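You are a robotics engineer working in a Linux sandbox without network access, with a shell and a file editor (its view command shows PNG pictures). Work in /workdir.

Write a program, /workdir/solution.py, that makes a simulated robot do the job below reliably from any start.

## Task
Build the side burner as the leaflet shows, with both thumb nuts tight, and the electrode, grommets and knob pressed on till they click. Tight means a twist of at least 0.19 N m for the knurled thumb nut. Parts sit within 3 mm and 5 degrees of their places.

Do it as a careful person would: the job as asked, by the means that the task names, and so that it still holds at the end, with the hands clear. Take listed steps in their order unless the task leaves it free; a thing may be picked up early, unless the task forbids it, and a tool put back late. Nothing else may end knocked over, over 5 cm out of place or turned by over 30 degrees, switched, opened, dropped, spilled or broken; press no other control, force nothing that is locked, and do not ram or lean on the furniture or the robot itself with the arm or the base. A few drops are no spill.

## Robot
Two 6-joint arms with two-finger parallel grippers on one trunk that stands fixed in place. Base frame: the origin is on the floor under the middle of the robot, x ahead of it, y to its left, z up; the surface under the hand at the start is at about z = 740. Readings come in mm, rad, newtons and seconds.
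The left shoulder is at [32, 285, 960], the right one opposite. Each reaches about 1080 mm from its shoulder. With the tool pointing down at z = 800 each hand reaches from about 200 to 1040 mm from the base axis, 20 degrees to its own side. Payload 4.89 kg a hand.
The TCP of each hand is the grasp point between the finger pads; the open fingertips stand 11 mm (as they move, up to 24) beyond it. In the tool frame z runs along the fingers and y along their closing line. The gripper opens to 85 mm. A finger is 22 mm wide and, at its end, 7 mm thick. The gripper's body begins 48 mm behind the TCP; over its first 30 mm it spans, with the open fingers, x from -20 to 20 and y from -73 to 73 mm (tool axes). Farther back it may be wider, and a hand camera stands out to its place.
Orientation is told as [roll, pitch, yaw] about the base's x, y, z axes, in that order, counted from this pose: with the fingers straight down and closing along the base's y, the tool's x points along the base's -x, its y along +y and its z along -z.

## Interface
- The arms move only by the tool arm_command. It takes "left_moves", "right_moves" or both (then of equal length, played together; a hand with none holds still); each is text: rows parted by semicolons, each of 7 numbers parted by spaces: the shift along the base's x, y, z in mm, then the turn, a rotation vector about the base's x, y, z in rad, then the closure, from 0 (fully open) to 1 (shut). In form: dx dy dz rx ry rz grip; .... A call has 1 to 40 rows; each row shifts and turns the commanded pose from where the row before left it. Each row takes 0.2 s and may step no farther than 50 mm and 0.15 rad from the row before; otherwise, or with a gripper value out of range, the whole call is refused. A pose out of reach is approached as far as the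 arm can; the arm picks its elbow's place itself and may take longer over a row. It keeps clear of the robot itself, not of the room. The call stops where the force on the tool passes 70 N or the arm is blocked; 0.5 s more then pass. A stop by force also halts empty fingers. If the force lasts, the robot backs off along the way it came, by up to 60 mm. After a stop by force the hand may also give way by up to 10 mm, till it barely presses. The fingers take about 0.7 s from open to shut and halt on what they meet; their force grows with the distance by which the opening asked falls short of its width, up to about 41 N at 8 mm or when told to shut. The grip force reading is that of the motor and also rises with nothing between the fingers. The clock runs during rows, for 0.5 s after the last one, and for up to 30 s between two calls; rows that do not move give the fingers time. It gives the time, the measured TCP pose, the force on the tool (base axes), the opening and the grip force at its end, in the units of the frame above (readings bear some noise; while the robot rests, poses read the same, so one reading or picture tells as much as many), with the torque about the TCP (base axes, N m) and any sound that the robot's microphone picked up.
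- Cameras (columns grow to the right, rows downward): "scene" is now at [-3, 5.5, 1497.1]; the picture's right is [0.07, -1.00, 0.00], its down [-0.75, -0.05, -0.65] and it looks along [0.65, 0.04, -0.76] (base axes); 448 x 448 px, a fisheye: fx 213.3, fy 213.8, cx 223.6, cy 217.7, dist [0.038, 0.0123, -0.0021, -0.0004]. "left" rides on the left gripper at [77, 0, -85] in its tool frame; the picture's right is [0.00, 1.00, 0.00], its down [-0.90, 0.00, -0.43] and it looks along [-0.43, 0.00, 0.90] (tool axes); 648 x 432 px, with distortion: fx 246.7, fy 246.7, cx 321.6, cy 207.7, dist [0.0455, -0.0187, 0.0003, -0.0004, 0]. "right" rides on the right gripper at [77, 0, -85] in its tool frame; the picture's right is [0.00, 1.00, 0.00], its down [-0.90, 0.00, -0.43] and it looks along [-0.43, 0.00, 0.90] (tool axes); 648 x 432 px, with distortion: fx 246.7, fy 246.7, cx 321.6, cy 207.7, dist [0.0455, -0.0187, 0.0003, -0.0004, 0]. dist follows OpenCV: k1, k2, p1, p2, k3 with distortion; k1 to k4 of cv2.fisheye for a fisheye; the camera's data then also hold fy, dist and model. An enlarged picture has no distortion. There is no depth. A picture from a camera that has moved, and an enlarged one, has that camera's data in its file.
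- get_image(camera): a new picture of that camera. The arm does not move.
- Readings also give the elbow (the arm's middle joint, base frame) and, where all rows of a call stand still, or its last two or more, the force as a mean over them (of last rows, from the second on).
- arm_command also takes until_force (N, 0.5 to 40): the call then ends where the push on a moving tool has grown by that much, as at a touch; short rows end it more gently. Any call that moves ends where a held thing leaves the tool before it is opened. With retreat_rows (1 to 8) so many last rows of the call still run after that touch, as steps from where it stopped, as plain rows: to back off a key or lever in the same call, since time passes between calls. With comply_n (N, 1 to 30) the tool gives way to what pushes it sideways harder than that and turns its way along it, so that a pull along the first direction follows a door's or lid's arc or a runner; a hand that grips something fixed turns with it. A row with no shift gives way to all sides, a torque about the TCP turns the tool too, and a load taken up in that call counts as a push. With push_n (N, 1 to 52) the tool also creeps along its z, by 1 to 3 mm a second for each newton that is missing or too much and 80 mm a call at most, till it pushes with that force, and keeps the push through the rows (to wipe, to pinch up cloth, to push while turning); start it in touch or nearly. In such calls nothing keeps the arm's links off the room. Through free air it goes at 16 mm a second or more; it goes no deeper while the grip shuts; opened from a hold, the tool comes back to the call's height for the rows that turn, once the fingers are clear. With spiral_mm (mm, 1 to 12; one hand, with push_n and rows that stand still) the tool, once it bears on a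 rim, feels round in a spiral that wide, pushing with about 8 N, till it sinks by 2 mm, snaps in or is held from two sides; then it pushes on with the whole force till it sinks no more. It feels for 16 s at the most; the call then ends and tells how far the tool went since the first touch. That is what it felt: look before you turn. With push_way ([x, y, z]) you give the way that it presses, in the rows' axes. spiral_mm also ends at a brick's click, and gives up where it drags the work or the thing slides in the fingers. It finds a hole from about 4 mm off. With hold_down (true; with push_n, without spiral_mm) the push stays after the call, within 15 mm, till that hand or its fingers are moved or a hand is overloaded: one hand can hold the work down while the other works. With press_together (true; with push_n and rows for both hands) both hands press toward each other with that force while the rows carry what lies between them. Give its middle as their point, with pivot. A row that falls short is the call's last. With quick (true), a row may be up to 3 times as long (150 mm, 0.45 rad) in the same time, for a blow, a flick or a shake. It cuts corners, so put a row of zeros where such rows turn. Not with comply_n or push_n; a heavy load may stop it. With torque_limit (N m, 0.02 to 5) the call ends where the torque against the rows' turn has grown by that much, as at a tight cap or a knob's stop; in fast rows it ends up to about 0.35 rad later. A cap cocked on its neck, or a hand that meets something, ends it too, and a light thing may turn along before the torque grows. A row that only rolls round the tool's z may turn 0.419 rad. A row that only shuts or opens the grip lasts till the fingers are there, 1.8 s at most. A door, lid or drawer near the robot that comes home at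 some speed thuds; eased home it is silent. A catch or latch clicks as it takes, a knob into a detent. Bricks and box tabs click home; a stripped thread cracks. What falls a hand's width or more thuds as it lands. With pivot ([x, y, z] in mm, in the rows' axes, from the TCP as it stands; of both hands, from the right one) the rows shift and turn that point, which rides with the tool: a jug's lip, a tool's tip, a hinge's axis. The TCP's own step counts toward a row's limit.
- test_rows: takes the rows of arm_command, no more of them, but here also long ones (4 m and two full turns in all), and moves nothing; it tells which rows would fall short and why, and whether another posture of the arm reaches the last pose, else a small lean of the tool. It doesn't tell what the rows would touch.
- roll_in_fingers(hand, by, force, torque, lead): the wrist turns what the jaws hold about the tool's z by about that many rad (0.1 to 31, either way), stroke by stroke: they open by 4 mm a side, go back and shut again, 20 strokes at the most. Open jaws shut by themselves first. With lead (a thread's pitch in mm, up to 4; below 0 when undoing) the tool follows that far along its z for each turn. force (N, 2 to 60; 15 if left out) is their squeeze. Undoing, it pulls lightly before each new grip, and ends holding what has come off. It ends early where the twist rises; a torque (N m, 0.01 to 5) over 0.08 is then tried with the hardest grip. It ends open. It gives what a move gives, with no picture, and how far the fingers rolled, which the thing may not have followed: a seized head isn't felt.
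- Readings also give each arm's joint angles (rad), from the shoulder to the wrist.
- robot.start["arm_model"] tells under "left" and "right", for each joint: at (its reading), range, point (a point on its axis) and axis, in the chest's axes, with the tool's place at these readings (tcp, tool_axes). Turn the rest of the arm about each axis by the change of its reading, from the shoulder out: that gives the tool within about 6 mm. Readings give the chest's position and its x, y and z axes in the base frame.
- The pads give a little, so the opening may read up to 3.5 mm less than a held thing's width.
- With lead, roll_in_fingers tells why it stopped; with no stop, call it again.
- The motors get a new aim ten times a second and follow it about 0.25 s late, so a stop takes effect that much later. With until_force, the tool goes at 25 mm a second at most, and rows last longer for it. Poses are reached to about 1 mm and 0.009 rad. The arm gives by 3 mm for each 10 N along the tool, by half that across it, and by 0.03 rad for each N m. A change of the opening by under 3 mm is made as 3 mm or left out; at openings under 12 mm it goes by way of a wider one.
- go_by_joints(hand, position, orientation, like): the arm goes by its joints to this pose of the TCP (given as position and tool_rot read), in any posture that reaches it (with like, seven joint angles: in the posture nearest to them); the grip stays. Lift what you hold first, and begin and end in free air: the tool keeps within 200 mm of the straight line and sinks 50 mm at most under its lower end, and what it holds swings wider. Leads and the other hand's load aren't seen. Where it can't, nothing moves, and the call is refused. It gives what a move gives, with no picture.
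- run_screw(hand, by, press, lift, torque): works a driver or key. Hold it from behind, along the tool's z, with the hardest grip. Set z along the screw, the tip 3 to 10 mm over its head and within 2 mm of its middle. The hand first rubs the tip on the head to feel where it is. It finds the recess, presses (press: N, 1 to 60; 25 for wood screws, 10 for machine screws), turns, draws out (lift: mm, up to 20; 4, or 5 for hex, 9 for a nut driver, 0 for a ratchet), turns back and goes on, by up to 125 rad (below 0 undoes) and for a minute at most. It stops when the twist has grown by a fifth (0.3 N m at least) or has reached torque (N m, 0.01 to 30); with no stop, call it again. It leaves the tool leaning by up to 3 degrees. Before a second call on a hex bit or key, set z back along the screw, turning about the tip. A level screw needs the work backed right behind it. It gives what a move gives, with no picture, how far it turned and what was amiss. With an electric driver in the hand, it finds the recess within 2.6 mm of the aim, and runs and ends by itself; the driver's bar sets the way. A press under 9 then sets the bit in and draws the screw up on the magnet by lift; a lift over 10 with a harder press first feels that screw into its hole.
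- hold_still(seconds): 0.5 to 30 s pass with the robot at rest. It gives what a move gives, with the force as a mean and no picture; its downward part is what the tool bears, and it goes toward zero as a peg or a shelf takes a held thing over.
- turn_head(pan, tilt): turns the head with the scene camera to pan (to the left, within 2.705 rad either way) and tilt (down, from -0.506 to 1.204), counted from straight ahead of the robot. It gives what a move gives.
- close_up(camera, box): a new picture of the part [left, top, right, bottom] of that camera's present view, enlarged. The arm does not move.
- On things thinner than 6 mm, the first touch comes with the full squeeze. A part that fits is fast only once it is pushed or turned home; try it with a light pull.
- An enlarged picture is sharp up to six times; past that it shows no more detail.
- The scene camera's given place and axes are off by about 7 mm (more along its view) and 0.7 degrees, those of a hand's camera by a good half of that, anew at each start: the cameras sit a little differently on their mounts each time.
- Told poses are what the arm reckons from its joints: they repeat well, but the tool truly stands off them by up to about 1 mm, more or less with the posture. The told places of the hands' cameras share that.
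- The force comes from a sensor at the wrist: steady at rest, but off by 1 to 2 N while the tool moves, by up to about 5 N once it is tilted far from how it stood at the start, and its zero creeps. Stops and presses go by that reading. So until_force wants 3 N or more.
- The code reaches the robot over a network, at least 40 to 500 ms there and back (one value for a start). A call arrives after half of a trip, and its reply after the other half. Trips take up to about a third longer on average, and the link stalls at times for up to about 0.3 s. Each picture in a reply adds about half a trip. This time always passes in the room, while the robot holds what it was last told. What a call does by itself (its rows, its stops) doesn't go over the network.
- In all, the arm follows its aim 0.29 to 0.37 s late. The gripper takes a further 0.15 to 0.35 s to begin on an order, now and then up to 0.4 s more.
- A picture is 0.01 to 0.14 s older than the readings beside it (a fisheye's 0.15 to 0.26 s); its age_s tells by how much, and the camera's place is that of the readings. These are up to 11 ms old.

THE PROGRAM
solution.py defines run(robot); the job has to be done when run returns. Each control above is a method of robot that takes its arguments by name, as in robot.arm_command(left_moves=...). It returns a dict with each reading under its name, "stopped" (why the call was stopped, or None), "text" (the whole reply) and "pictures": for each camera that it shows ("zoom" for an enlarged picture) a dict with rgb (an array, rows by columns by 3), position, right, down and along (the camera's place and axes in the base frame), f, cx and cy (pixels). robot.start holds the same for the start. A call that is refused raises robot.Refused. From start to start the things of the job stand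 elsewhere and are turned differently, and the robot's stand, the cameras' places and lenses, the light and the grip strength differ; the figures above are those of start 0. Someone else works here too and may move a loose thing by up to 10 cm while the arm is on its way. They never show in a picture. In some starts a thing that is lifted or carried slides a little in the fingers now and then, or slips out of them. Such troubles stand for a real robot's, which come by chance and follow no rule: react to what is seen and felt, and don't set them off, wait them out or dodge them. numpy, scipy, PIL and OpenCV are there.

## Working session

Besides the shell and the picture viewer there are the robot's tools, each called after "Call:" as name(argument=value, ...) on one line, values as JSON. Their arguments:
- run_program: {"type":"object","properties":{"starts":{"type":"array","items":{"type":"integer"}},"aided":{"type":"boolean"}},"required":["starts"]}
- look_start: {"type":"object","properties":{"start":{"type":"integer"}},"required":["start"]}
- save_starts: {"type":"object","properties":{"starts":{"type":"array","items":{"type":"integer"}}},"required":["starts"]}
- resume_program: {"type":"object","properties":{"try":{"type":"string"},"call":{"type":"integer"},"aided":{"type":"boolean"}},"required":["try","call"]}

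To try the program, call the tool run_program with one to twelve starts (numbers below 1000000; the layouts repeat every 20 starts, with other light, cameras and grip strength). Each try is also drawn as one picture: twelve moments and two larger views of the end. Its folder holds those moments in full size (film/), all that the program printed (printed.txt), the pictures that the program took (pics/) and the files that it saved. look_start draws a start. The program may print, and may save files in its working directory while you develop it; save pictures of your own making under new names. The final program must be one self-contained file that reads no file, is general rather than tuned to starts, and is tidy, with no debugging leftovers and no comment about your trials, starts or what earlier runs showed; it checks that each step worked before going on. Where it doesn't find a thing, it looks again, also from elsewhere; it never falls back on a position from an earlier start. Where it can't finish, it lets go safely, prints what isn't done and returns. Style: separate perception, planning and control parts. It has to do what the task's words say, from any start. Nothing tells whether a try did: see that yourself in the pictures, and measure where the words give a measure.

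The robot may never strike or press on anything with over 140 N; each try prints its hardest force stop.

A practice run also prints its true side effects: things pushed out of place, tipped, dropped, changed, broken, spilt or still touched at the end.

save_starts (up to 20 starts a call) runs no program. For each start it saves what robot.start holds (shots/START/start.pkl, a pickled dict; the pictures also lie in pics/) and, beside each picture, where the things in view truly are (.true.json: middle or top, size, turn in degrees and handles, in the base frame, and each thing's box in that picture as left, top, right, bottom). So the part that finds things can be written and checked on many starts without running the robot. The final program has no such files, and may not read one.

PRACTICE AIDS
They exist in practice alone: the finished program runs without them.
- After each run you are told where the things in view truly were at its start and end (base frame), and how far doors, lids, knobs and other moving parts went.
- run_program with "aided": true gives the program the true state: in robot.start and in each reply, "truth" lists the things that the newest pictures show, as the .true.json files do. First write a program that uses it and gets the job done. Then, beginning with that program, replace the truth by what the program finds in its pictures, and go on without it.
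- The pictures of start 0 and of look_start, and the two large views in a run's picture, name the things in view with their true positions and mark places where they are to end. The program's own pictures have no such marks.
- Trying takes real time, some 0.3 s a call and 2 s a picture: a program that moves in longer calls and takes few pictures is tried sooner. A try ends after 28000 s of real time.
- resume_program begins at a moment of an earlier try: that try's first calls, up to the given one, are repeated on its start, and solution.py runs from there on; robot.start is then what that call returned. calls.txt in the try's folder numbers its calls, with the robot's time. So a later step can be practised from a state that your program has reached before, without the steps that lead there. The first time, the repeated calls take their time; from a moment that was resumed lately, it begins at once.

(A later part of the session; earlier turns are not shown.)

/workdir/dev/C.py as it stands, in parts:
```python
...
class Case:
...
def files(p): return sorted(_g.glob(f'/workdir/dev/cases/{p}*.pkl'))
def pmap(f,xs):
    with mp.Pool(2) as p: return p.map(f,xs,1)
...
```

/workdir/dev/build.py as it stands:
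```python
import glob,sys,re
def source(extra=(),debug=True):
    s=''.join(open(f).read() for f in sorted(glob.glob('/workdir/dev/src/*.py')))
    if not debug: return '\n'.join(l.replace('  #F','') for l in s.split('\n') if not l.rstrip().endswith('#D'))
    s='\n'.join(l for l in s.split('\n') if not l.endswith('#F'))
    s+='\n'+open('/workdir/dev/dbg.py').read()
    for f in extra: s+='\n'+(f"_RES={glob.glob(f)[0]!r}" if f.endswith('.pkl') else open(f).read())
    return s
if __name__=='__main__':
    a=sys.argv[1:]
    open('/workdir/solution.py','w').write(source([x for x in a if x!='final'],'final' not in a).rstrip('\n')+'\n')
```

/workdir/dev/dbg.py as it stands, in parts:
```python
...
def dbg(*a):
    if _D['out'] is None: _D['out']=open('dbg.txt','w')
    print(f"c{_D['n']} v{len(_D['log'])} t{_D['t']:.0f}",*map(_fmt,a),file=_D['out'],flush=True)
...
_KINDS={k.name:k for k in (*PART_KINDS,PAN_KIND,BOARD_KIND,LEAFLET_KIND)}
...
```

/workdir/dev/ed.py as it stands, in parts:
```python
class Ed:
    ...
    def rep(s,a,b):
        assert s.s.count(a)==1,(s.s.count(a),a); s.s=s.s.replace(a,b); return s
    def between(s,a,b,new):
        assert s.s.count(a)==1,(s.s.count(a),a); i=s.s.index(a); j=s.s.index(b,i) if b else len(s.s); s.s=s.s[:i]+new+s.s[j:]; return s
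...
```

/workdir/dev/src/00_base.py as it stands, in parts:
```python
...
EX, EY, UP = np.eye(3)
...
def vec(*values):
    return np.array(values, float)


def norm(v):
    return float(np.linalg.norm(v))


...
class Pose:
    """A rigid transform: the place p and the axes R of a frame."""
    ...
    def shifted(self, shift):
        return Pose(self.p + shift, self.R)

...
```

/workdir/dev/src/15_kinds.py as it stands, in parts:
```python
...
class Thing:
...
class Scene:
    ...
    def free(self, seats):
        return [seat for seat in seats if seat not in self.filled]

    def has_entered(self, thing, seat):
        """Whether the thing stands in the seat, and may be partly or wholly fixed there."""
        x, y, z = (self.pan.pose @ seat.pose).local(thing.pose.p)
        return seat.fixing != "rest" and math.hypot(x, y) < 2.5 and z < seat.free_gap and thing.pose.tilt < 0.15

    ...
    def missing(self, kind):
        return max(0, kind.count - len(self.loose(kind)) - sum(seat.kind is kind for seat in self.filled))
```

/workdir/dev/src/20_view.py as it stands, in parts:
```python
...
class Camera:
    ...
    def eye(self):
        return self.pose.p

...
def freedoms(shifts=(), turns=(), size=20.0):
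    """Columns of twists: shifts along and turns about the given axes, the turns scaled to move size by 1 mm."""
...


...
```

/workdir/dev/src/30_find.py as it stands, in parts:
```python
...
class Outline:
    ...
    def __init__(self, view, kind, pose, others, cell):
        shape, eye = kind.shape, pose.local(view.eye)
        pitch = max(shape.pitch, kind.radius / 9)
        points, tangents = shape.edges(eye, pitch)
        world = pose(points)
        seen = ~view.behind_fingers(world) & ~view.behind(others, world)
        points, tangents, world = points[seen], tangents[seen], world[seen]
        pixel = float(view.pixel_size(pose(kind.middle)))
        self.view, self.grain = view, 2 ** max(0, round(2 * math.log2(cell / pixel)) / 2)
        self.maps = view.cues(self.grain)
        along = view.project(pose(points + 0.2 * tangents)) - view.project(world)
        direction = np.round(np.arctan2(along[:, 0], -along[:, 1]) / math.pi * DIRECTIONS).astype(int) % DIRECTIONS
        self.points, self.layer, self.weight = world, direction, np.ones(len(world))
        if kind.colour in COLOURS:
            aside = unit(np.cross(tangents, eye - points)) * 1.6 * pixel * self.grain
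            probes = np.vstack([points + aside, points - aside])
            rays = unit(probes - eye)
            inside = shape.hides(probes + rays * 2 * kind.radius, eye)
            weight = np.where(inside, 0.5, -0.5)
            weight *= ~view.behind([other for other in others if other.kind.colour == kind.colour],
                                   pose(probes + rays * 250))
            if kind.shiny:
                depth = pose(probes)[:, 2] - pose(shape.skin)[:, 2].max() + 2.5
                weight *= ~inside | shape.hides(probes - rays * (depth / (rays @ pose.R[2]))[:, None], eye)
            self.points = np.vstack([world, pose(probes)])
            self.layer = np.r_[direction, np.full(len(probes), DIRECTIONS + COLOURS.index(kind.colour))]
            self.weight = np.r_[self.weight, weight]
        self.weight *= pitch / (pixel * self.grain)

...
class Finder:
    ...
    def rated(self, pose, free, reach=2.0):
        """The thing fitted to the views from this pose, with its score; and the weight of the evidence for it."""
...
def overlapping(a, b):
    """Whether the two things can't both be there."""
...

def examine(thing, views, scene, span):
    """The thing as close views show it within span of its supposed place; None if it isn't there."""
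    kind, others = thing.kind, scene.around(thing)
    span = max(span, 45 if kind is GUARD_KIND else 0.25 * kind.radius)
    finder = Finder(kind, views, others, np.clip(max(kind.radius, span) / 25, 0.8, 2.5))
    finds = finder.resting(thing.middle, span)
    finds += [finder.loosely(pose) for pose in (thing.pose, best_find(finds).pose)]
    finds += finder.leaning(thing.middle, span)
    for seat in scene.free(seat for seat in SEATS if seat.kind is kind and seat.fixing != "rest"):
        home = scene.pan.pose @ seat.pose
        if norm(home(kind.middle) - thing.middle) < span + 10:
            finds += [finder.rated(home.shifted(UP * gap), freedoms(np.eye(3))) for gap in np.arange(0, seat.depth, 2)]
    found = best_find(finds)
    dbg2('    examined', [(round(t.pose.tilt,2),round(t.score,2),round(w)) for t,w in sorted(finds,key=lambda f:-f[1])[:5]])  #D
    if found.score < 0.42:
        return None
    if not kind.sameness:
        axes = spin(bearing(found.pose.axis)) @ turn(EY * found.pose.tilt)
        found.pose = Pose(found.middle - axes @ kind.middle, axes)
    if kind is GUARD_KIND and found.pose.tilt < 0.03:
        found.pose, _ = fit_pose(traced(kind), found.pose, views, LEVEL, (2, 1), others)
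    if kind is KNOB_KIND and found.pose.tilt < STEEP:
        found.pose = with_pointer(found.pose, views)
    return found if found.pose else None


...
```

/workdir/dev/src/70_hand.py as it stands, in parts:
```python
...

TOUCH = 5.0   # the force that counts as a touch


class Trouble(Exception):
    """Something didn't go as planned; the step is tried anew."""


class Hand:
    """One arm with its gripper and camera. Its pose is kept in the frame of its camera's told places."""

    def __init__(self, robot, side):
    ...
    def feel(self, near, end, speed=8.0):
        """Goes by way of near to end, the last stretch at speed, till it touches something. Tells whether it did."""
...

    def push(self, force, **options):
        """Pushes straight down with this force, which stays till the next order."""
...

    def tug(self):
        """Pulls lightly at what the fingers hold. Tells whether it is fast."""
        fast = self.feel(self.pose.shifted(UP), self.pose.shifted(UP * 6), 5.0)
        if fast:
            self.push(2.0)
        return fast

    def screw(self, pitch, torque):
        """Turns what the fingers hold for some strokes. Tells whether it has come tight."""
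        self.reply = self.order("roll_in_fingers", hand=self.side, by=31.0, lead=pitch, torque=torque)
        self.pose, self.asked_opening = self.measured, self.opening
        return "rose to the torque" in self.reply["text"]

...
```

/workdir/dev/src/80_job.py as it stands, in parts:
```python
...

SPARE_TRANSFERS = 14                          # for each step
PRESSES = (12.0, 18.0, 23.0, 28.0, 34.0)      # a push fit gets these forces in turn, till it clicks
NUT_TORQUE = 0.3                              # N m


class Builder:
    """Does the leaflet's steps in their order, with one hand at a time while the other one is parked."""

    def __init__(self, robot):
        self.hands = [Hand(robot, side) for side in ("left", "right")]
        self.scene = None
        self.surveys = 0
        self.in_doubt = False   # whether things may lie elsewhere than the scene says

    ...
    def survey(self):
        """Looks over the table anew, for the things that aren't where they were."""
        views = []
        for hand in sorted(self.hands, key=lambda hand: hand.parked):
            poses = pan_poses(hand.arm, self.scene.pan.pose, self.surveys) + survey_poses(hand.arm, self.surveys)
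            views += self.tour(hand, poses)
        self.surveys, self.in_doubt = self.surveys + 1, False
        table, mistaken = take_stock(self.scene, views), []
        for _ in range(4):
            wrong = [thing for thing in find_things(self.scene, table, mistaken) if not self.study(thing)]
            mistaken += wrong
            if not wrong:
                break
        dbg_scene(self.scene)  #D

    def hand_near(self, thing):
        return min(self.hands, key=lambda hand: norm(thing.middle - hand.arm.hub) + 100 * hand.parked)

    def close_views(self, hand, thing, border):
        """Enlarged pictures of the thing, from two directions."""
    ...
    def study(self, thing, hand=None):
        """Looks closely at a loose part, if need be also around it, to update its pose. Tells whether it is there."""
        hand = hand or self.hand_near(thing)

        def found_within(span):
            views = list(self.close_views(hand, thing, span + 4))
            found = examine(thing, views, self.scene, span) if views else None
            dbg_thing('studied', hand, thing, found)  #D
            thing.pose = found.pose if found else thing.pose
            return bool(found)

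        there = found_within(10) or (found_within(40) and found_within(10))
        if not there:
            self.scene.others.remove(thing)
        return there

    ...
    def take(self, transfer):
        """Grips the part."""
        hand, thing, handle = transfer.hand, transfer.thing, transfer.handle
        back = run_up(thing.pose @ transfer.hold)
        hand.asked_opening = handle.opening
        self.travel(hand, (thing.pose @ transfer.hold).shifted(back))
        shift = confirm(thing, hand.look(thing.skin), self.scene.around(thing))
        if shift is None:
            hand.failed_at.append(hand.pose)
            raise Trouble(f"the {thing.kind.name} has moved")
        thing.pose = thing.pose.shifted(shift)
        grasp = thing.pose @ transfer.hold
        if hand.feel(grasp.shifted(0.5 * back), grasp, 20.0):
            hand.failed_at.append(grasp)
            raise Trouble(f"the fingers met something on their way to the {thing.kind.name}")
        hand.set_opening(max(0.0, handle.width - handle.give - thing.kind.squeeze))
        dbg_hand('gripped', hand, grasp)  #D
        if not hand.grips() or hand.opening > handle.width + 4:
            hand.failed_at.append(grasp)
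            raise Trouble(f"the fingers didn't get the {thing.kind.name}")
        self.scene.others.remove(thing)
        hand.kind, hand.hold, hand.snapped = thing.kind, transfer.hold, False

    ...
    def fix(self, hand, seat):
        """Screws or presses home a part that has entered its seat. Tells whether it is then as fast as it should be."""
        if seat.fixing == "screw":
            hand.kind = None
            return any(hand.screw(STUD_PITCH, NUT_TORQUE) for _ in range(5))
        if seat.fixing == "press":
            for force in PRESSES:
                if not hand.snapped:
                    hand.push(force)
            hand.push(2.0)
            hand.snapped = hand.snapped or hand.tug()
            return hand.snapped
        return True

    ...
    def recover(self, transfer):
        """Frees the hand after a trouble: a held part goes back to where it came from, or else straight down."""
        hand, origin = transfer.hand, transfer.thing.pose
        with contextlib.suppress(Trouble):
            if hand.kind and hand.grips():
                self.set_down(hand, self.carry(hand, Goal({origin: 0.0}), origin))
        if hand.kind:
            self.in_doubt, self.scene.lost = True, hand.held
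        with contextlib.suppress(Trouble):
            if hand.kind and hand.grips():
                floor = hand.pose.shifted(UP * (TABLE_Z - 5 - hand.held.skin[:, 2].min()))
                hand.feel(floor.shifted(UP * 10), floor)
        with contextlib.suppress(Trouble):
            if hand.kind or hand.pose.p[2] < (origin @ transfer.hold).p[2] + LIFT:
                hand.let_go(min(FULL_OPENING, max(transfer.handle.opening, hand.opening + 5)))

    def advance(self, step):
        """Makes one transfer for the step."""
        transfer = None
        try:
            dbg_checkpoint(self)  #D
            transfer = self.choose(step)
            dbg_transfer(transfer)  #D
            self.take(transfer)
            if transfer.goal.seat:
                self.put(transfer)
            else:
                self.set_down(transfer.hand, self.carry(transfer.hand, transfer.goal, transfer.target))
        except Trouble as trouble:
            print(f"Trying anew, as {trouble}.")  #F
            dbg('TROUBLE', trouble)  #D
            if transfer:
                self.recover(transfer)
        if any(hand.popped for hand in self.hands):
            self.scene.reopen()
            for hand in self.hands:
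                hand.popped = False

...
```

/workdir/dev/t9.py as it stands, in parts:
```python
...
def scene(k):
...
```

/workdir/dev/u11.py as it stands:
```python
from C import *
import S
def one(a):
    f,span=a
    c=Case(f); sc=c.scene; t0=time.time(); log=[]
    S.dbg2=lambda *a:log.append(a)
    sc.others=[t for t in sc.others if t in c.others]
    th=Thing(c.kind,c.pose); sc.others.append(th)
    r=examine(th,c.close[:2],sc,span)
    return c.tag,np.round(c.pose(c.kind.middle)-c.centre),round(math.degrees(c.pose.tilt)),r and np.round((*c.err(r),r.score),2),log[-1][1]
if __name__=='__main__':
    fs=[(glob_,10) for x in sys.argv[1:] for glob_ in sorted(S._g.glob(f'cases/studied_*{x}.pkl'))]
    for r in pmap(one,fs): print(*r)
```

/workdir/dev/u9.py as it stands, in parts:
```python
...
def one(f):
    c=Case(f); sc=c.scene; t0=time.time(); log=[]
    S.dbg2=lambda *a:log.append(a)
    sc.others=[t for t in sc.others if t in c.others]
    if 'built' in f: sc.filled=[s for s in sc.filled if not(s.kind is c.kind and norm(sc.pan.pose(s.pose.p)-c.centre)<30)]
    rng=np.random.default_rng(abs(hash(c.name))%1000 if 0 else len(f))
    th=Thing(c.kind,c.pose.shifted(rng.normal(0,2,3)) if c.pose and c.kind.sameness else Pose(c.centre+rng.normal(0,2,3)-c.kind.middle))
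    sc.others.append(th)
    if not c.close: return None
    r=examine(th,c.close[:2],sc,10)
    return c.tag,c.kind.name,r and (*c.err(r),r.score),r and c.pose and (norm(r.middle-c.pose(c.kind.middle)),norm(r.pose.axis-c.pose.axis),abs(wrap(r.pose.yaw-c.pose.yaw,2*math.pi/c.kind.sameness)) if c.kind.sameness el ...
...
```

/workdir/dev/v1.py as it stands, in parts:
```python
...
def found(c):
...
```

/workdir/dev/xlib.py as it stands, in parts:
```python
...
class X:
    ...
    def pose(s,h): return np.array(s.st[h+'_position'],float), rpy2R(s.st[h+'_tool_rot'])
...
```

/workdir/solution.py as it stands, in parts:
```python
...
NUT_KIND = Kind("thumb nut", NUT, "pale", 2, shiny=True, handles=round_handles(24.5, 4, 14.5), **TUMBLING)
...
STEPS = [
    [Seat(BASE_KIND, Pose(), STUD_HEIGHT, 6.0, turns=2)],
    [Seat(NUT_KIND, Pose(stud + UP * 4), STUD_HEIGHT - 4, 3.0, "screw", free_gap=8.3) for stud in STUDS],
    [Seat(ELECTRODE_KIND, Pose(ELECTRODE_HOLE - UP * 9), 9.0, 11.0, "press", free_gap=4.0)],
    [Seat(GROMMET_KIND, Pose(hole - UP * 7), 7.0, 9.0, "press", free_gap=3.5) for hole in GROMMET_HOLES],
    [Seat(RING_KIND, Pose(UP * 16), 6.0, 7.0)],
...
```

View /workdir/pics/m.png

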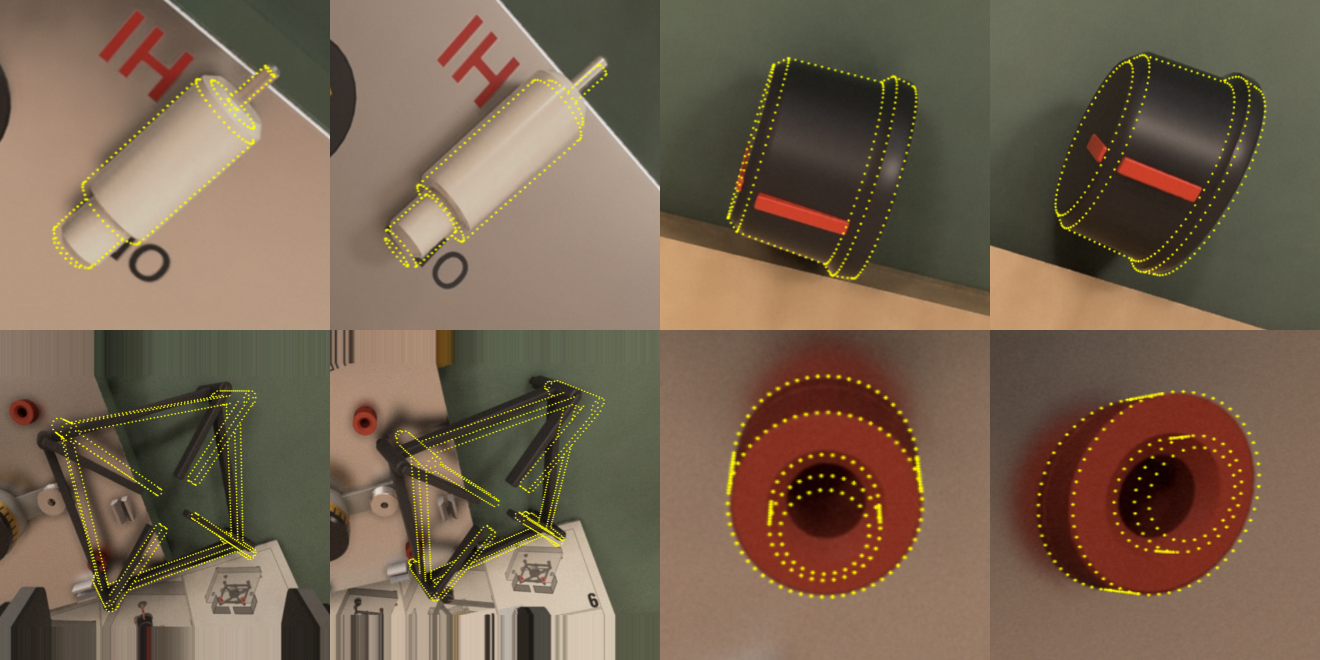

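```bash
cd /workdir/dev; cat > /tmp/e.py <<'E'
from ed import Ed
with Ed('src/30_find.py') as e:
    e.rep('''def examine(thing, views, scene, span):
    """The thing as close views show it within span of its supposed place; None if it isn't there."""''',
'''def examine(thing, views, scene, span, least_score):
    """The thing as close views show it within span of its supposed place; None if it isn't there."""''')
    e.rep('''            finds += [finder.rated(home.shifted(UP * gap), freedoms(np.eye(3))) for gap in np.arange(0, seat.depth, 2)]
''','''            seated = [finder.rated(home.shifted(UP * gap), freedoms(np.eye(3))) for gap in np.arange(0, seat.depth, 2)]
            finds += [(part, weight * (1.3 if scene.has_entered(part, seat) else 1)) for part, weight in seated]
''')
    e.rep('if found.score < 0.42:','if found.score < least_score:')
with Ed('src/70_hand.py') as e:
    e.between('    def tug(self):','    def screw(','''    def press_home(self):
        """Presses the held push fit harder and harder, till it has clicked."""
        for force in PRESSES:
            if not self.snapped:
                self.push(force)
        self.push(2.0)

    def tug(self):
        """Pulls lightly at a push fit that didn't click. It was home before if it holds without popping out."""
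        self.snapped = True
        self.snapped = self.feel(self.pose.shifted(UP), self.pose.shifted(UP * 6), 5.0) and self.snapped

''')
    e.rep('''TOUCH = 5.0   # the force that counts as a touch
''','''TOUCH = 5.0                                # the force that counts as a touch
PRESSES = (12.0, 18.0, 23.0, 28.0, 34.0)   # a push fit gets these forces in turn
''')
with Ed('src/80_job.py') as e:
    e.between('SPARE_TRANSFERS =','class Builder','''SPARE_TRANSFERS = 14   # for each step
NUT_TORQUE = 0.3       # N m


''')
    e.between('            for force in PRESSES:','            return hand.snapped','''            hand.press_home()
            if not hand.snapped:
                hand.tug()
                hand.press_home()
''')
    e.rep('''        def found_within(span):''','''        def found_within(span, least_score):''')
    e.rep('examine(thing, views, self.scene, span) if','examine(thing, views, self.scene, span, least_score) if')
    e.rep('there = found_within(10) or (found_within(40) and found_within(10))','there = found_within(10, 0.42) or (found_within(40, 0.18) and found_within(10, 0.18))')
    e.rep('''            if not wrong:
                break
''','''            if not wrong:
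                break
        for seat in self.scene.free(self.scene.next_step):
            part = Thing(seat.kind, self.scene.pan.pose @ seat.pose)
            if self.scene.missing(seat.kind) and not any(overlapping(part, other) for other in self.scene.others):
                self.scene.others.append(part)
                self.study(part)
''')
    e.rep('''            hand.failed_at.append(hand.pose)
            raise Trouble(f"the {seat.kind.name} doesn't go in")''','''            hand.failed_at.append(hand.pose)
            self.in_doubt = True
            raise Trouble(f"the {seat.kind.name} doesn't go in")''')
E
PYTHONPATH=. python /tmp/e.py; cat ed.py; sed -i 's/examine(th,c.close\[:2\],sc,10)/examine(th,c.close[:2],sc,10,0.18)/' u9.py; sed -i 's/sc,span)/sc,span,0.18)/' u11.py
cat > u13.py <<'E'
from C import *
import S
def one(a):
    f,kn=a
    c=Case(f); sc=c.scene; log=[]
    S.dbg2=lambda *a:log.append(a)
    if kn=='self':
        if norm(c.pose(c.kind.middle)-c.centre)<25 or not c.close: return None
        sc.others=[t for t in sc.others if norm(t.middle-c.pose(c.kind.middle))>15]
        th=Thing(c.kind,c.pose)
    else:
        k=_KINDS[kn]; 
        if k is c.kind: return None
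        th=Thing(k,Pose(c.centre-k.middle+vec(25,-20,0)))
    sc.others.append(th)
    r=examine(th,c.close[:2],sc,40,-9)
    return c.tag,kn,r and round(r.score,2),r and np.round(r.middle-c.centre),r and round(r.pose.tilt,2)
if __name__=='__main__':
    fs=files('studied'); jobs=[(f,'self') for f in fs]
    rng=np.random.default_rng(0)
    for kn in ('thumb nut','electrode','wind guard','knob','burner cap','grommet','burner base','pan support','flame ring'):
        jobs+=[(f,kn) for f in rng.choice(fs,22)]
    R=[r for r in pmap(one,jobs) if r and r[2] is not None]
    for kn in sorted({r[1] for r in R}):
        q=sorted([r for r in R if r[1]==kn],key=lambda r:-r[2]); print(kn,len(q)); [print('   ',*r) for r in q[:4]]
E
time python u13.py
```

```text
class Ed:
    def __init__(s,p): s.p='/workdir/dev/'+p; s.s=open(s.p).read()
    def rep(s,a,b):
        assert s.s.count(a)==1,(s.s.count(a),a); s.s=s.s.replace(a,b); return s
    def between(s,a,b,new):
        assert s.s.count(a)==1,(s.s.count(a),a); i=s.s.index(a); j=s.s.index(b,i) if b else len(s.s); s.s=s.s[:i]+new+s.s[j:]; return s
    def __enter__(s): return s
    def __exit__(s,t,*a):
        if t is None: open(s.p,'w').write(s.s)
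Still running in the background as job /tmp/bash_jobs.1000/cd9d8c388dd0 (pid 20338).
```

```bash
sleep 200; cat /tmp/bash_jobs.1000/cd9d8c388dd0/stdout | tail -60; ps aux | grep u13 | head -4
```

```text
class Ed:
    def __init__(s,p): s.p='/workdir/dev/'+p; s.s=open(s.p).read()
    def rep(s,a,b):
        assert s.s.count(a)==1,(s.s.count(a),a); s.s=s.s.replace(a,b); return s
    def between(s,a,b,new):
        assert s.s.count(a)==1,(s.s.count(a),a); i=s.s.index(a); j=s.s.index(b,i) if b else len(s.s); s.s=s.s[:i]+new+s.s[j:]; return s
    def __enter__(s): return s
    def __exit__(s,t,*a):
        if t is None: open(s.p,'w').write(s.s)
agent    21139  0.0  0.0   4320  2680 ?        S    04:45   0:00 grep u13
```

```bash
tail -40 /tmp/bash_jobs.1000/cd9d8c388dd0/stdout | tail -n +10; tail -30 /tmp/bash_jobs.1000/cd9d8c388dd0/stderr
```

```text
                ~~~~~~~~~^^^^^^^^^^^^
  File "/workdir/dev/src/20_view.py", line 139, in cues
    logs = np.log(pooled(self.rgb.astype(np.float32), grain) + 12)
                  ~~~~~~^^^^^^^^^^^^^^^^^^^^^^^^^^^^^^^^^^^^
  File "/workdir/dev/src/20_view.py", line 33, in pooled
    small = cv2.resize(image, None, fx=1 / grain, fy=1 / grain, interpolation=cv2.INTER_AREA)
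cv2.error: OpenCV(4.12.0) /io/opencv/modules/imgproc/src/resize.cpp:4214: error: (-215:Assertion failed) !dsize.empty() in function 'resize'

"""

The above exception was the direct cause of the following exception:

Traceback (most recent call last):
  File "/workdir/dev/u13.py", line 23, in <module>
    R=[r for r in pmap(one,jobs) if r and r[2] is not None]
                  ~~~~^^^^^^^^^^
  File "/workdir/dev/C.py", line 22, in pmap
    with mp.Pool(2) as p: return p.map(f,xs,1)
                                 ~~~~~^^^^^^^^
cv2.error: OpenCV(4.12.0) /io/opencv/modules/imgproc/src/resize.cpp:4214: error: (-215:Assertion failed) !dsize.empty() in function 'resize'


real	26m30.219s
user	48m52.970s
sys	2m57.106s
```

```bash
cd /workdir/dev; cat > /tmp/e.py <<'E'
from ed import Ed
with Ed('src/30_find.py') as e:
    e.rep("2 ** max(0, round(2 * math.log2(cell / pixel)) / 2)","2 ** np.clip(round(2 * math.log2(cell / pixel)) / 2, 0, 5)")
E
PYTHONPATH=. python /tmp/e.py
python - <<'E'
s=open('u13.py').read()
s=s.replace("for kn in ('thumb nut','electrode','wind guard','knob','burner cap','grommet','burner base','pan support','flame ring'):","for kn,n in (('thumb nut',14),('electrode',14),('wind guard',8),('knob',8),('burner base',4),('pan support',3)):").replace("rng.choice(fs,22)","rng.choice(fs,n)").replace("jobs=[(f,'self') for f in fs]","jobs=[(f,'self') for f in fs if '024-401' not in f]")
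open('u13.py','w').write(s)
E
time timeout 570 python u13.py
```

```text
burner base 4
    022-214_949 supp z767 T0 burner base -0.14 [  8. -56.  23.] 1.74
    019-102_220 grom z749 T0 burner base -0.25 [ 55. -44.  36.] 1.57
    024-401_371 elec z796 T90 burner base -0.25 [ 37. -64.   0.] 3.1
    022-210_1100 guar z767 T0 burner base -0.29 [60. -0.  6.] 1.5
electrode 11
    022-200_127 nut z747 T0 electrode 0.13 [-8. -3. 12.] 2.99
    022-210_238 nut z747 T0 electrode 0.07 [ 0.  0. 17.] 2.69
    024-411_154 nut z747 T0 electrode 0.06 [ 3.  1. 16.] 2.7
    024-411_1058 supp z767 T0 electrode -0.19 [ 42. -48. -18.] 1.23
knob 4
    021-104_265 nut z747 T0 knob -0.25 [63. -7. 13.] 1.57
    022-200_692 grom z749 T0 knob -0.25 [51.  7. 11.] 1.57
    022-206_866 cap z747 T180 knob -0.25 [62. -9. 13.] 1.57
    019-102_156 grom z749 T0 knob -0.25 [ 46. -28.  11.] 1.57
pan support 3
    021-119_115 nut z747 T0 pan support -0.25 [ 49. -32. 126.] 0.66
    022-214_1110 knob z767 T0 pan support -0.29 [  7. -32.   0.] 0.0
    024-405_723 guar z767 T0 pan support -0.51 [  3. -57.   1.] 0.02
self 24
    022-204_1107 guar z767 T0 self 1.34 [-1.  2.  0.] 0.0
    022-204_1183 guar z767 T0 self 1.21 [-1.  1.  0.] 0.0
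    022-204_1069 guar z767 T0 self 1.2 [-1.  2.  0.] 0.0
    022-210_68 base z751 T0 self 1.1 [-0.  2. -0.] 0.01
thumb nut 12
    022-212_965 ring z749 T0 thumb nut 0.57 [-4. -2.  2.] 0.46
    022-200_1022 ring z749 T0 thumb nut 0.41 [-3. -2.  4.] 0.61
    022-207_438 grom z749 T0 thumb nut 0.1 [ 1.  3. -4.] 2.86
    024-413_105 base z807 T9 thumb nut 0.1 [ -3.  -5. -10.] 0.32
wind guard 7
    024-411_1424 knob z759 T90 wind guard 0.55 [53.  1. 47.] 1.57
    024-405_287 elec z746 T90 wind guard -0.25 [52. 17. 22.] 0.0
    021-111_191 nut z747 T0 wind guard -0.25 [66.  3. 49.] 0.47
    021-104_76 nut z747 T0 wind guard -0.25 [-20. -30.  20.] 0.0
real	7m39.701s
user	14m16.473s
sys	0m48.789s
```

```bash
cd /workdir/dev; cat > u14.py <<'E'
from C import *
import S
S.VERBOSE=True
c=Case('024-409_281'); sc=c.scene
for seat in STEPS[1]:
    th=Thing(NUT_KIND,sc.pan.pose@seat.pose); sc.others.append(th)
    r=examine(th,c.close[:2],sc,10,0.42); print(th.middle,r and (r.middle,r.pose.tilt,r.score,sc.has_entered(r,seat))); sc.others.remove(th)
E
python u14.py; python u11.py 024-411_895 024-411_913 024-401_223 024-411_1286; python build.py; python - <<'E'
import ast;ast.parse(open('/workdir/solution.py').read())
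E
```

```text
    examined ((0. -0.25 0) (1.57 -0.25 0) (1.57 -0.25 0) (3.14 -0.25 0) (0. -0.25 0))
[519.292   8.095 801.343] None
    examined ((0.03 0.87 627) (0.32 0.48 335) (0.2 0.35 249) (0.31 0.36 246) (0.38 0.38 244))
[643.213   3.667 801.343] (array([641.29 ,   5.752, 807.357]), 0.03210426742331203, 0.871301248647046, False)
024-411_895 grom z793 T0 [-2.  0.  7.] 180 [3.36 0.   0.65] [(0.0, 0.65, 551), (0.0, 0.4, 348), (3.14, 0.55, 299), (0.99, 0.43, 282), (0.4, 0.35, 211)]
024-411_913 grom z793 T0 [-1. -0.  7.] 180 [1.69 0.   1.28] [(0.0, 1.28, 1591), (0.0, 1.28, 1590), (0.0, 1.28, 1590), (3.14, 0.91, 1228), (3.11, 0.92, 918)]
024-401_223 elec z796 T90 [ 1.  0. -0.] 90 [0.6  0.   0.26] [(1.57, 0.26, 215), (1.57, 0.25, 212), (1.58, 0.27, 195), (1.57, 0.21, 155), (0.96, -0.17, -128)]
024-411_1286 knob z759 T90 [ 1. -0.  1.] 90 [1.03 0.   0.39] [(1.57, 0.39, 1022), (1.58, 0.41, 934), (1.57, 0.36, 930), (1.57, 0.41, 927), (2.65, -0.05, -62)]
```

```bash
cd /workdir/dev; cat > /tmp/e.py <<'E'
from ed import Ed
with Ed('src/15_kinds.py') as e:
    e.rep("math.hypot(x, y) < 2.5 and z < seat.free_gap","math.hypot(x, y) < 5 and z < seat.free_gap")
with Ed('src/70_hand.py') as e:
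    e.rep('''    """Something didn't go as planned; the step is tried anew."""

''','''    """Something didn't go as planned; the step is tried anew."""


SETBACKS = (Trouble, ValueError, cv2.error)   # the last two can come of a picture with nothing to fit a shape to

''')
with Ed('src/80_job.py') as e:
    e.s=e.s.replace('contextlib.suppress(Trouble)','contextlib.suppress(*SETBACKS)').replace('except Trouble as trouble','except SETBACKS as trouble')
    e.rep("dbg('TROUBLE', trouble)  #D","dbg_trouble(trouble)  #D")
E
PYTHONPATH=. python /tmp/e.py; cat >> dbg.py <<'E'
def dbg_trouble(t):
    import traceback
    dbg('TROUBLE',t,*(() if isinstance(t,Trouble) else ('BUG',traceback.format_exc())))
E
python build.py; sed -n 1,30p src/70_hand.py; rm -rf /workdir/runs/01[0-8]*/views.pkl; df -h /workdir | tail -1
```

```text
# ======================================================================================
# Control
# ======================================================================================

TOUCH = 5.0                                # the force that counts as a touch
PRESSES = (12.0, 18.0, 23.0, 28.0, 34.0)   # a push fit gets these forces in turn


class Trouble(Exception):
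    """Something didn't go as planned; the step is tried anew."""


SETBACKS = (Trouble, ValueError, cv2.error)   # the last two can come of a picture with nothing to fit a shape to


class Hand:
    """One arm with its gripper and camera. Its pose is kept in the frame of its camera's told places."""

    def __init__(self, robot, side):
        start = robot.start
        self.robot, self.side, self.reply = robot, side, start
        self.arm = Arm(start["arm_model"][side], Pose(start["chest position"], np.array(start["chest axes"]).T))
        self.lens, self.mount, self.table_tint = start["pictures"][side], Pose(), None
        self.first_view = View(self.lens, self.opening, self.mount, None)
        self.pose, self.asked_opening = self.first_view.tool, FULL_OPENING
        self.offset = self.pose.p - self.reading("position")
        self.parking, self.parked = Pose((400, self.arm.side * 540, 1020), tool_axes(0)), False
        self.kind = self.hold = None   # of the part in the fingers; hold is the tool's pose in that part's frame
/dev/vda        252G   14G   68G  17% /
```

Call:
run_program(starts=[500,501,505,509,511,513,515,518])

```text
start 500: the program ran to its end; ended at 1345 s after 465 calls; force stops 0; side effects: none; picture: runs/025_start500/film.png
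truly, at the start (base frame, mm): side burner pan middle [729.0, 100.0, 773.0], turned 91.0 degrees; burner base middle [671.0, 352.0, 751.0], turned -115.0 degrees; brass flame ring middle [464.0, 248.0, 749.0], turned 9.0 degrees; burner cap middle [509.0, 440.0, 747.0], turned -65.0 degrees; pan support middle [800.0, 562.0, 767.0], turned 111.0 degrees; wind guard middle [815.0, -229.0, 767.0], turned -151.0 degrees; wind guard middle [916.0, -402.0, 767.0], turned -30.0 degrees; red grommet middle [541.0, -43.0, 749.0], turned -69.0 degrees; red grommet middle [830.0, -130.0, 749.0], turned -153.0 degrees; red grommet middle [448.0, -247.0, 749.0], turned 149.0 degrees; red grommet middle [560.0, -283.0, 749.0], turned 176.0 degrees; white electrode middle [781.0, -122.0, 746.0], turned -129.0 degrees; small black knob middle [553.0, -98.0, 753.0], turned 29.0 degrees; knurled thumb nut middle [554.0, 152.0, 747.0], turned -54.0 degrees; knurled thumb nut middle [744.0, -374.0, 747.0], turned -167.0 degrees; small parts board middle [659.0, -211.0, 753.0], turned -90.0 degrees
truly, at the end (base frame, mm): side burner pan middle [729.0, 100.0, 773.0], turned 91.0 degrees; burner base middle [708.0, 109.0, 801.0], turned -89.0 degrees; brass flame ring middle [708.0, 109.0, 815.0], turned 10.0 degrees; burner cap middle [708.0, 109.0, 825.0], turned -94.0 degrees; pan support middle [708.0, 109.0, 822.0], turned 91.0 degrees; wind guard middle [661.0, 45.0, 817.0], turned 91.0 degrees; wind guard middle [660.0, 171.0, 817.0], turned 2.0 degrees; red grommet middle [780.0, 40.0, 793.0], turned 146.0 degrees; red grommet middle [777.0, 180.0, 793.0], turned -124.0 degrees; white electrode middle [752.0, 110.0, 801.0], turned 88.0 degrees; small black knob middle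 [824.0, 186.0, 806.0], turned 90.0 degrees; knurled thumb nut middle [707.0, 171.0, 801.0], turned -83.0 degrees; gas valve middle [666.0, -714.0, 793.0], turned -94.0 degrees; gas valve middle [666.0, -778.0, 793.0], turned -90.0 degrees
The burner is built.

start 501: the program ran to its end; ended at 1179 s after 372 calls; force stops 0; side effects: none; picture: runs/025_start501/film.png
truly, at the start (base frame, mm): side burner pan middle [650.0, -52.0, 773.0], turned -96.0 degrees; burner base middle [413.0, 105.0, 751.0], turned -111.0 degrees; brass flame ring middle [421.0, 361.0, 749.0], turned 129.0 degrees; burner cap middle [641.0, 345.0, 747.0], turned -100.0 degrees; pan support middle [646.0, 209.0, 767.0], turned -99.0 degrees; wind guard middle [702.0, -305.0, 767.0], turned -90.0 degrees; wind guard middle [700.0, -435.0, 767.0], turned -90.0 degrees; red grommet middle [602.0, -535.0, 749.0], turned -30.0 degrees; red grommet middle [464.0, -74.0, 749.0], turned -173.0 degrees; red grommet middle [455.0, -480.0, 749.0], turned 161.0 degrees; white electrode middle [626.0, -250.0, 746.0], turned -59.0 degrees; small black knob middle [453.0, -267.0, 753.0], turned -5.0 degrees; knurled thumb nut middle [787.0, -395.0, 747.0], turned 131.0 degrees; knurled thumb nut middle [454.0, -192.0, 747.0], turned -72.0 degrees; small parts board middle [559.0, -361.0, 753.0], turned -90.0 degrees
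truly, at the end (base frame, mm): side burner pan middle [650.0, -52.0, 773.0], turned -96.0 degrees; burner base middle [668.0, -64.0, 801.0], turned -96.0 degrees; brass flame ring middle [669.0, -64.0, 815.0], turned 107.0 degrees; burner cap middle [669.0, -64.0, 825.0], turned -136.0 degrees; pan support middle [669.0, -64.0, 821.0], turned -96.0 degrees; wind guard middle [709.0, -132.0, 817.0], turned 174.0 degrees; wind guard middle [722.0, -6.0, 817.0], turned -96.0 degrees; red grommet middle [606.0, 13.0, 793.0], turned -147.0 degrees; red grommet middle [731.0, -141.0, 793.0], turned 2.0 degrees; red grommet middle [591.0, -126.0, 793.0], turned 170.0 degrees; red grommet middle [746.0, -2.0, 793.0], turned 169.0 degrees; white electrode middle [625.0, -59.0, 801.0], turned 173.0 degrees; small black knob middle [544.0, -126.0, 806.0], turned -96.0 degrees; knurled thumb nut middle [675.0, -2.0, 801.0], turned 148.0 degrees; knurled thumb nut middle [662.0, -126.0, 801.0], turned -95.0 degrees; small parts board middle [555.0, -368.0, 753.0], turned -90.0 degrees
The burner is built.

start 505: the program ran to its end; ended at 1232 s after 382 calls; force stops 0; side effects: none; picture: runs/025_start505/film.png
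truly, at the start (base frame, mm): side burner pan middle [787.0, 50.0, 773.0], turned -86.0 degrees; burner base middle [589.0, 530.0, 751.0], turned 126.0 degrees; brass flame ring middle [541.0, 134.0, 749.0], turned 22.0 degrees; burner cap middle [572.0, 381.0, 747.0], turned 136.0 degrees; pan support middle [782.0, 329.0, 767.0], turned -90.0 degrees; wind guard middle [850.0, -195.0, 767.0], turned -90.0 degrees; wind guard middle [856.0, -321.0, 767.0], turned -98.0 degrees; red grommet middle [632.0, -429.0, 749.0], turned 12.0 degrees; red grommet middle [782.0, -245.0, 749.0], turned -92.0 degrees; red grommet middle [512.0, -9.0, 749.0], turned 16.0 degrees; red grommet middle [987.0, -344.0, 749.0], turned 117.0 degrees; white electrode middle [777.0, -431.0, 746.0], turned 73.0 degrees; small black knob middle [960.0, -266.0, 753.0], turned 95.0 degrees; knurled thumb nut middle [960.0, -202.0, 747.0], turned 168.0 degrees; knurled thumb nut middle [634.0, -255.0, 747.0], turned -28.0 degrees; small parts board middle [709.0, -261.0, 753.0], turned -90.0 degrees
truly, at the end (base frame, mm): side burner pan middle [787.0, 50.0, 773.0], turned -86.0 degrees; burner base middle [807.0, 41.0, 801.0], turned 94.0 degrees; brass flame ring middle [808.0, 42.0, 815.0], turned 25.0 degrees; burner cap middle [807.0, 42.0, 825.0], turned 110.0 degrees; pan support middle [807.0, 42.0, 821.0], turned -86.0 degrees; wind guard middle [859.0, -18.0, 817.0], turned -176.0 degrees; wind guard middle [851.0, 108.0, 817.0], turned -86.0 degrees; red grommet middle [872.0, 116.0, 793.0], turned 12.0 degrees; red grommet middle [733.0, 107.0, 793.0], turned -57.0 degrees; red grommet middle [742.0, -33.0, 793.0], turned 10.0 degrees; red grommet middle [882.0, -23.0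, 793.0], turned 146.0 degrees; white electrode middle [763.0, 39.0, 801.0], turned -159.0 degrees; small black knob middle [696.0, -41.0, 806.0], turned -86.0 degrees; knurled thumb nut middle [803.0, 104.0, 801.0], turned 175.0 degrees; knurled thumb nut middle [812.0, -20.0, 801.0], turned -8.0 degrees; gas valve middle [716.0, -764.0, 793.0], turned -94.0 degrees
The burner is built.

start 509: the program ran to its end; ended at 1472 s after 457 calls; force stops 0; side effects: none; picture: runs/025_start509/film.png
truly, at the start (base frame, mm): side burner pan middle [570.0, -13.0, 773.0], turned -2.0 degrees; burner base middle [676.0, 228.0, 751.0], turned 0.0 degrees; brass flame ring middle [522.0, 297.0, 749.0], turned -128.0 degrees; burner cap middle [445.0, 190.0, 747.0], turned -122.0 degrees; pan support middle [738.0, 381.0, 767.0], turned -77.0 degrees; wind guard middle [749.0, -293.0, 767.0], turned -85.0 degrees; wind guard middle [749.0, -449.0, 767.0], turned -11.0 degrees; red grommet middle [501.0, -396.0, 749.0], turned 43.0 degrees; red grommet middle [405.0, -203.0, 749.0], turned 13.0 degrees; red grommet middle [838.0, -362.0, 749.0], turned 65.0 degrees; red grommet middle [509.0, -300.0, 749.0], turned 17.0 degrees; white electrode middle [726.0, -197.0, 746.0], turned -169.0 degrees; small black knob middle [587.0, -193.0, 753.0], turned -179.0 degrees; knurled thumb nut middle [653.0, -214.0, 752.0], turned 13.0 degrees; knurled thumb nut middle [603.0, -517.0, 747.0], turned 38.0 degrees; small parts board middle [609.0, -361.0, 753.0], turned -90.0 degrees
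truly, at the end (base frame, mm): side burner pan middle [570.0, -13.0, 773.0], turned -2.0 degrees; burner base middle [579.0, 7.0, 801.0], turned -2.0 degrees; brass flame ring middle [580.0, 7.0, 815.0], turned -145.0 degrees; burner cap middle [580.0, 7.0, 825.0], turned -124.0 degrees; pan support middle [580.0, 7.0, 822.0], turned -92.0 degrees; wind guard middle [643.0, 52.0, 817.0], turned -92.0 degrees; wind guard middle [519.0, 56.0, 817.0], turned -2.0 degrees; red grommet middle [652.0, 75.0, 793.0], turned 113.0 degrees; red grommet middle [512.0, 79.0, 793.0], turned 129.0 degrees; red grommet middle [648.0, -65.0, 793.0], turned 95.0 degrees; red grommet middle [508.0, -61.0, 793.0], turned 47.0 degrees; white electrode middle [578.0, -37.0, 801.0], turned -110.0 degrees; small black knob middle [651.0, -112.0, 806.0], turned -8.0 degrees; knurled thumb nut middle [642.0, 5.0, 801.0], turned 92.0 degrees; knurled thumb nut middle [518.0, 9.0, 801.0], turned 122.0 degrees; small parts board middle [609.0, -361.0, 753.0], turned -90.0 degrees
The burner is built.

start 511: the program ran to its end; ended at 1841 s after 618 calls; force stops 0; side effects: none; picture: runs/025_start511/film.png
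truly, at the start (base frame, mm): side burner pan middle [690.0, 38.0, 773.0], turned -91.0 degrees; burner base middle [572.0, 271.0, 751.0], turned -48.0 degrees; brass flame ring middle [566.0, 404.0, 749.0], turned -71.0 degrees; burner cap middle [716.0, 522.0, 747.0], turned 141.0 degrees; pan support middle [747.0, 361.0, 767.0], turned 178.0 degrees; wind guard middle [467.0, 130.0, 767.0], turned 179.0 degrees; wind guard middle [920.0, -314.0, 767.0], turned 1.0 degrees; red grommet middle [478.0, -312.0, 749.0], turned 125.0 degrees; red grommet middle [805.0, -296.0, 749.0], turned 93.0 degrees; red grommet middle [847.0, -223.0, 749.0], turned 139.0 degrees; white electrode middle [682.0, -452.0, 746.0], turned 154.0 degrees; small black knob middle [539.0, -274.0, 761.0], turned -178.0 degrees; knurled thumb nut middle [773.0, -338.0, 747.0], turned -27.0 degrees; knurled thumb nut middle [538.0, -139.0, 747.0], turned 28.0 degrees; small parts board middle [609.0, -261.0, 753.0], turned -90.0 degrees
truly, at the end (base frame, mm): side burner pan middle [690.0, 38.0, 773.0], turned -91.0 degrees; burner base middle [709.0, 28.0, 801.0], turned -90.0 degrees; brass flame ring middle [710.0, 28.0, 815.0], turned -104.0 degrees; burner cap middle [710.0, 28.0, 825.0], turned 113.0 degrees; pan support middle [710.0, 28.0, 821.0], turned 179.0 degrees; wind guard middle [758.0, 90.0, 817.0], turned -91.0 degrees; wind guard middle [757.0, -36.0, 817.0], turned 180.0 degrees; red grommet middle [641.0, 99.0, 793.0], turned 157.0 degrees; red grommet middle [639.0, -41.0, 793.0], turned 96.0 degrees; red grommet middle [779.0, -43.0, 793.0], turned 170.0 degrees; red grommet middle [781.0, 97.0, 793.0], turned 96.0 degrees; white electrode middle [666.0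, 29.0, 801.0], turned -109.0 degrees; small black knob middle [592.0, -45.0, 806.0], turned -90.0 degrees; knurled thumb nut middle [711.0, 90.0, 801.0], turned -11.0 degrees; knurled thumb nut middle [709.0, -34.0, 801.0], turned 9.0 degrees; gas valve middle [616.0, -764.0, 793.0], turned -94.0 degrees
The burner is built.

start 513: the program ran to its end; ended at 1756 s after 573 calls; force stops 0; side effects: none; picture: runs/025_start513/film.png
truly, at the start (base frame, mm): side burner pan middle [642.0, -108.0, 773.0], turned -2.0 degrees; burner base middle [476.0, 118.0, 751.0], turned -24.0 degrees; brass flame ring middle [574.0, 275.0, 749.0], turned 17.0 degrees; burner cap middle [868.0, 331.0, 747.0], turned -145.0 degrees; pan support middle [723.0, 134.0, 767.0], turned -100.0 degrees; wind guard middle [811.0, -332.0, 767.0], turned -86.0 degrees; wind guard middle [870.0, -501.0, 767.0], turned -163.0 degrees; red grommet middle [719.0, -270.0, 749.0], turned 86.0 degrees; red grommet middle [480.0, -328.0, 749.0], turned 178.0 degrees; red grommet middle [620.0, -618.0, 749.0], turned 97.0 degrees; red grommet middle [573.0, -384.0, 749.0], turned 1.0 degrees; white electrode middle [778.0, -612.0, 746.0], turned 71.0 degrees; small black knob middle [595.0, -549.0, 761.0], turned 159.0 degrees; knurled thumb nut middle [656.0, -522.0, 761.0], turned 108.0 degrees; knurled thumb nut middle [725.0, -333.0, 752.0], turned 159.0 degrees; small parts board middle [659.0, -411.0, 753.0], turned -90.0 degrees
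truly, at the end (base frame, mm): side burner pan middle [642.0, -108.0, 773.0], turned -2.0 degrees; burner base middle [652.0, -89.0, 801.0], turned -2.0 degrees; brass flame ring middle [653.0, -88.0, 815.0], turned -15.0 degrees; burner cap middle [652.0, -88.0, 825.0], turned 167.0 degrees; pan support middle [653.0, -89.0, 821.0], turned -92.0 degrees; wind guard middle [717.0, -43.0, 817.0], turned -92.0 degrees; wind guard middle [591.0, -39.0, 817.0], turned -2.0 degrees; red grommet middle [720.0, -161.0, 793.0], turned 3.0 degrees; red grommet middle [580.0, -156.0, 793.0], turned -175.0 degrees; red grommet middle [585.0, -16.0, 793.0], turned 44.0 degrees; white electrode middle [651.0, -133.0, 802.0], turned -113.0 degrees; small black knob middle [723.0, -208.0, 806.0], turned -2.0 degrees; knurled thumb nut middle [714.0, -91.0, 801.0], turned 126.0 degrees; knurled thumb nut middle [591.0, -86.0, 801.0], turned 43.0 degrees; small parts board middle [659.0, -411.0, 753.0], turned -90.0 degrees; red tape gun middle [623.0, 740.0, 769.0], turned 10.0 degrees
The burner is built.

start 515: the program ran to its end; ended at 1116 s after 333 calls; force stops 0; side effects: none; picture: runs/025_start515/film.png
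truly, at the start (base frame, mm): side burner pan middle [727.0, -18.0, 773.0], turned 95.0 degrees; burner base middle [646.0, 195.0, 751.0], turned 11.0 degrees; brass flame ring middle [623.0, 345.0, 749.0], turned -33.0 degrees; burner cap middle [742.0, 397.0, 747.0], turned 176.0 degrees; pan support middle [861.0, 268.0, 767.0], turned -3.0 degrees; wind guard middle [818.0, -275.0, 767.0], turned -97.0 degrees; wind guard middle [889.0, -441.0, 767.0], turned -55.0 degrees; red grommet middle [489.0, -116.0, 749.0], turned -149.0 degrees; red grommet middle [511.0, -167.0, 749.0], turned -12.0 degrees; red grommet middle [773.0, -370.0, 749.0], turned 68.0 degrees; red grommet middle [560.0, -375.0, 749.0], turned 59.0 degrees; white electrode middle [769.0, -474.0, 746.0], turned 53.0 degrees; small black knob middle [642.0, -392.0, 767.0], turned 78.0 degrees; knurled thumb nut middle [691.0, -463.0, 761.0], turned -24.0 degrees; knurled thumb nut middle [541.0, -236.0, 747.0], turned -70.0 degrees; small parts board middle [668.0, -349.0, 753.0], turned -89.0 degrees
truly, at the end (base frame, mm): side burner pan middle [726.0, -18.0, 773.0], turned 95.0 degrees; burner base middle [705.0, -11.0, 801.0], turned -85.0 degrees; brass flame ring middle [706.0, -11.0, 815.0], turned -56.0 degrees; burner cap middle [706.0, -10.0, 825.0], turned 136.0 degrees; pan support middle [705.0, -11.0, 821.0], turned 5.0 degrees; wind guard middle [664.0, -78.0, 817.0], turned 95.0 degrees; wind guard middle [652.0, 47.0, 817.0], turned 5.0 degrees; red grommet middle [629.0, 53.0, 793.0], turned -143.0 degrees; red grommet middle [642.0, -87.0, 793.0], turned -32.0 degrees; red grommet middle [782.0, -74.0, 793.0], turned 88.0 degrees; red grommet middle [769.0, 65.0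, 793.0], turned 102.0 degrees; white electrode middle [749.0, -7.0, 801.0], turned -34.0 degrees; small black knob middle [815.0, 75.0, 806.0], turned 95.0 degrees; knurled thumb nut middle [700.0, 51.0, 801.0], turned -24.0 degrees; knurled thumb nut middle [711.0, -72.0, 801.0], turned -59.0 degrees; small parts board middle [668.0, -349.0, 753.0], turned -89.0 degrees
The burner is built.

start 518: the program ran to its end; ended at 1565 s after 474 calls; force stops 0; side effects: none; picture: runs/025_start518/film.png
truly, at the start (base frame, mm): side burner pan middle [677.0, -46.0, 773.0], turned -179.0 degrees; burner base middle [537.0, 249.0, 751.0], turned 174.0 degrees; brass flame ring middle [479.0, 132.0, 749.0], turned -21.0 degrees; burner cap middle [554.0, 351.0, 747.0], turned 145.0 degrees; pan support middle [763.0, 231.0, 767.0], turned 88.0 degrees; wind guard middle [750.0, -295.0, 767.0], turned -90.0 degrees; wind guard middle [750.0, -435.0, 767.0], turned -90.0 degrees; red grommet middle [462.0, -214.0, 749.0], turned 170.0 degrees; red grommet middle [518.0, -542.0, 749.0], turned 104.0 degrees; red grommet middle [523.0, -418.0, 749.0], turned -94.0 degrees; red grommet middle [873.0, -340.0, 749.0], turned 105.0 degrees; white electrode middle [811.0, -217.0, 746.0], turned 161.0 degrees; small black knob middle [600.0, -312.0, 767.0], turned -4.0 degrees; knurled thumb nut middle [565.0, -549.0, 747.0], turned 77.0 degrees; knurled thumb nut middle [831.0, -480.0, 747.0], turned -140.0 degrees; small parts board middle [605.0, -352.0, 753.0], turned -98.0 degrees
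truly, at the end (base frame, mm): side burner pan middle [677.0, -46.0, 773.0], turned -179.0 degrees; burner base middle [667.0, -65.0, 801.0], turned -179.0 degrees; brass flame ring middle [668.0, -66.0, 815.0], turned -34.0 degrees; burner cap middle [668.0, -66.0, 825.0], turned 116.0 degrees; pan support middle [668.0, -66.0, 822.0], turned 91.0 degrees; wind guard middle [732.0, -112.0, 817.0], turned -179.0 degrees; wind guard middle [606.0, -115.0, 817.0], turned 91.0 degrees; red grommet middle [599.0, -138.0, 793.0], turned 136.0 degrees; red grommet middle [736.0, 6.0, 793.0], turned 144.0 degrees; red grommet middle [596.0, 2.0, 793.0], turned -171.0 degrees; red grommet middle [739.0, -134.0, 793.0], turned 125.0 degrees; white electrode middle [667.0, -22.0, 801.0], turned 147.0 degrees; small black knob middle [590.0, 49.0, 806.0], turned -179.0 degrees; knurled thumb nut middle [606.0, -68.0, 801.0], turned 98.0 degrees; knurled thumb nut middle [730.0, -64.0, 801.0], turned -129.0 degrees; small parts board middle [605.0, -352.0, 753.0], turned -98.0 degrees
The burner is built.
```

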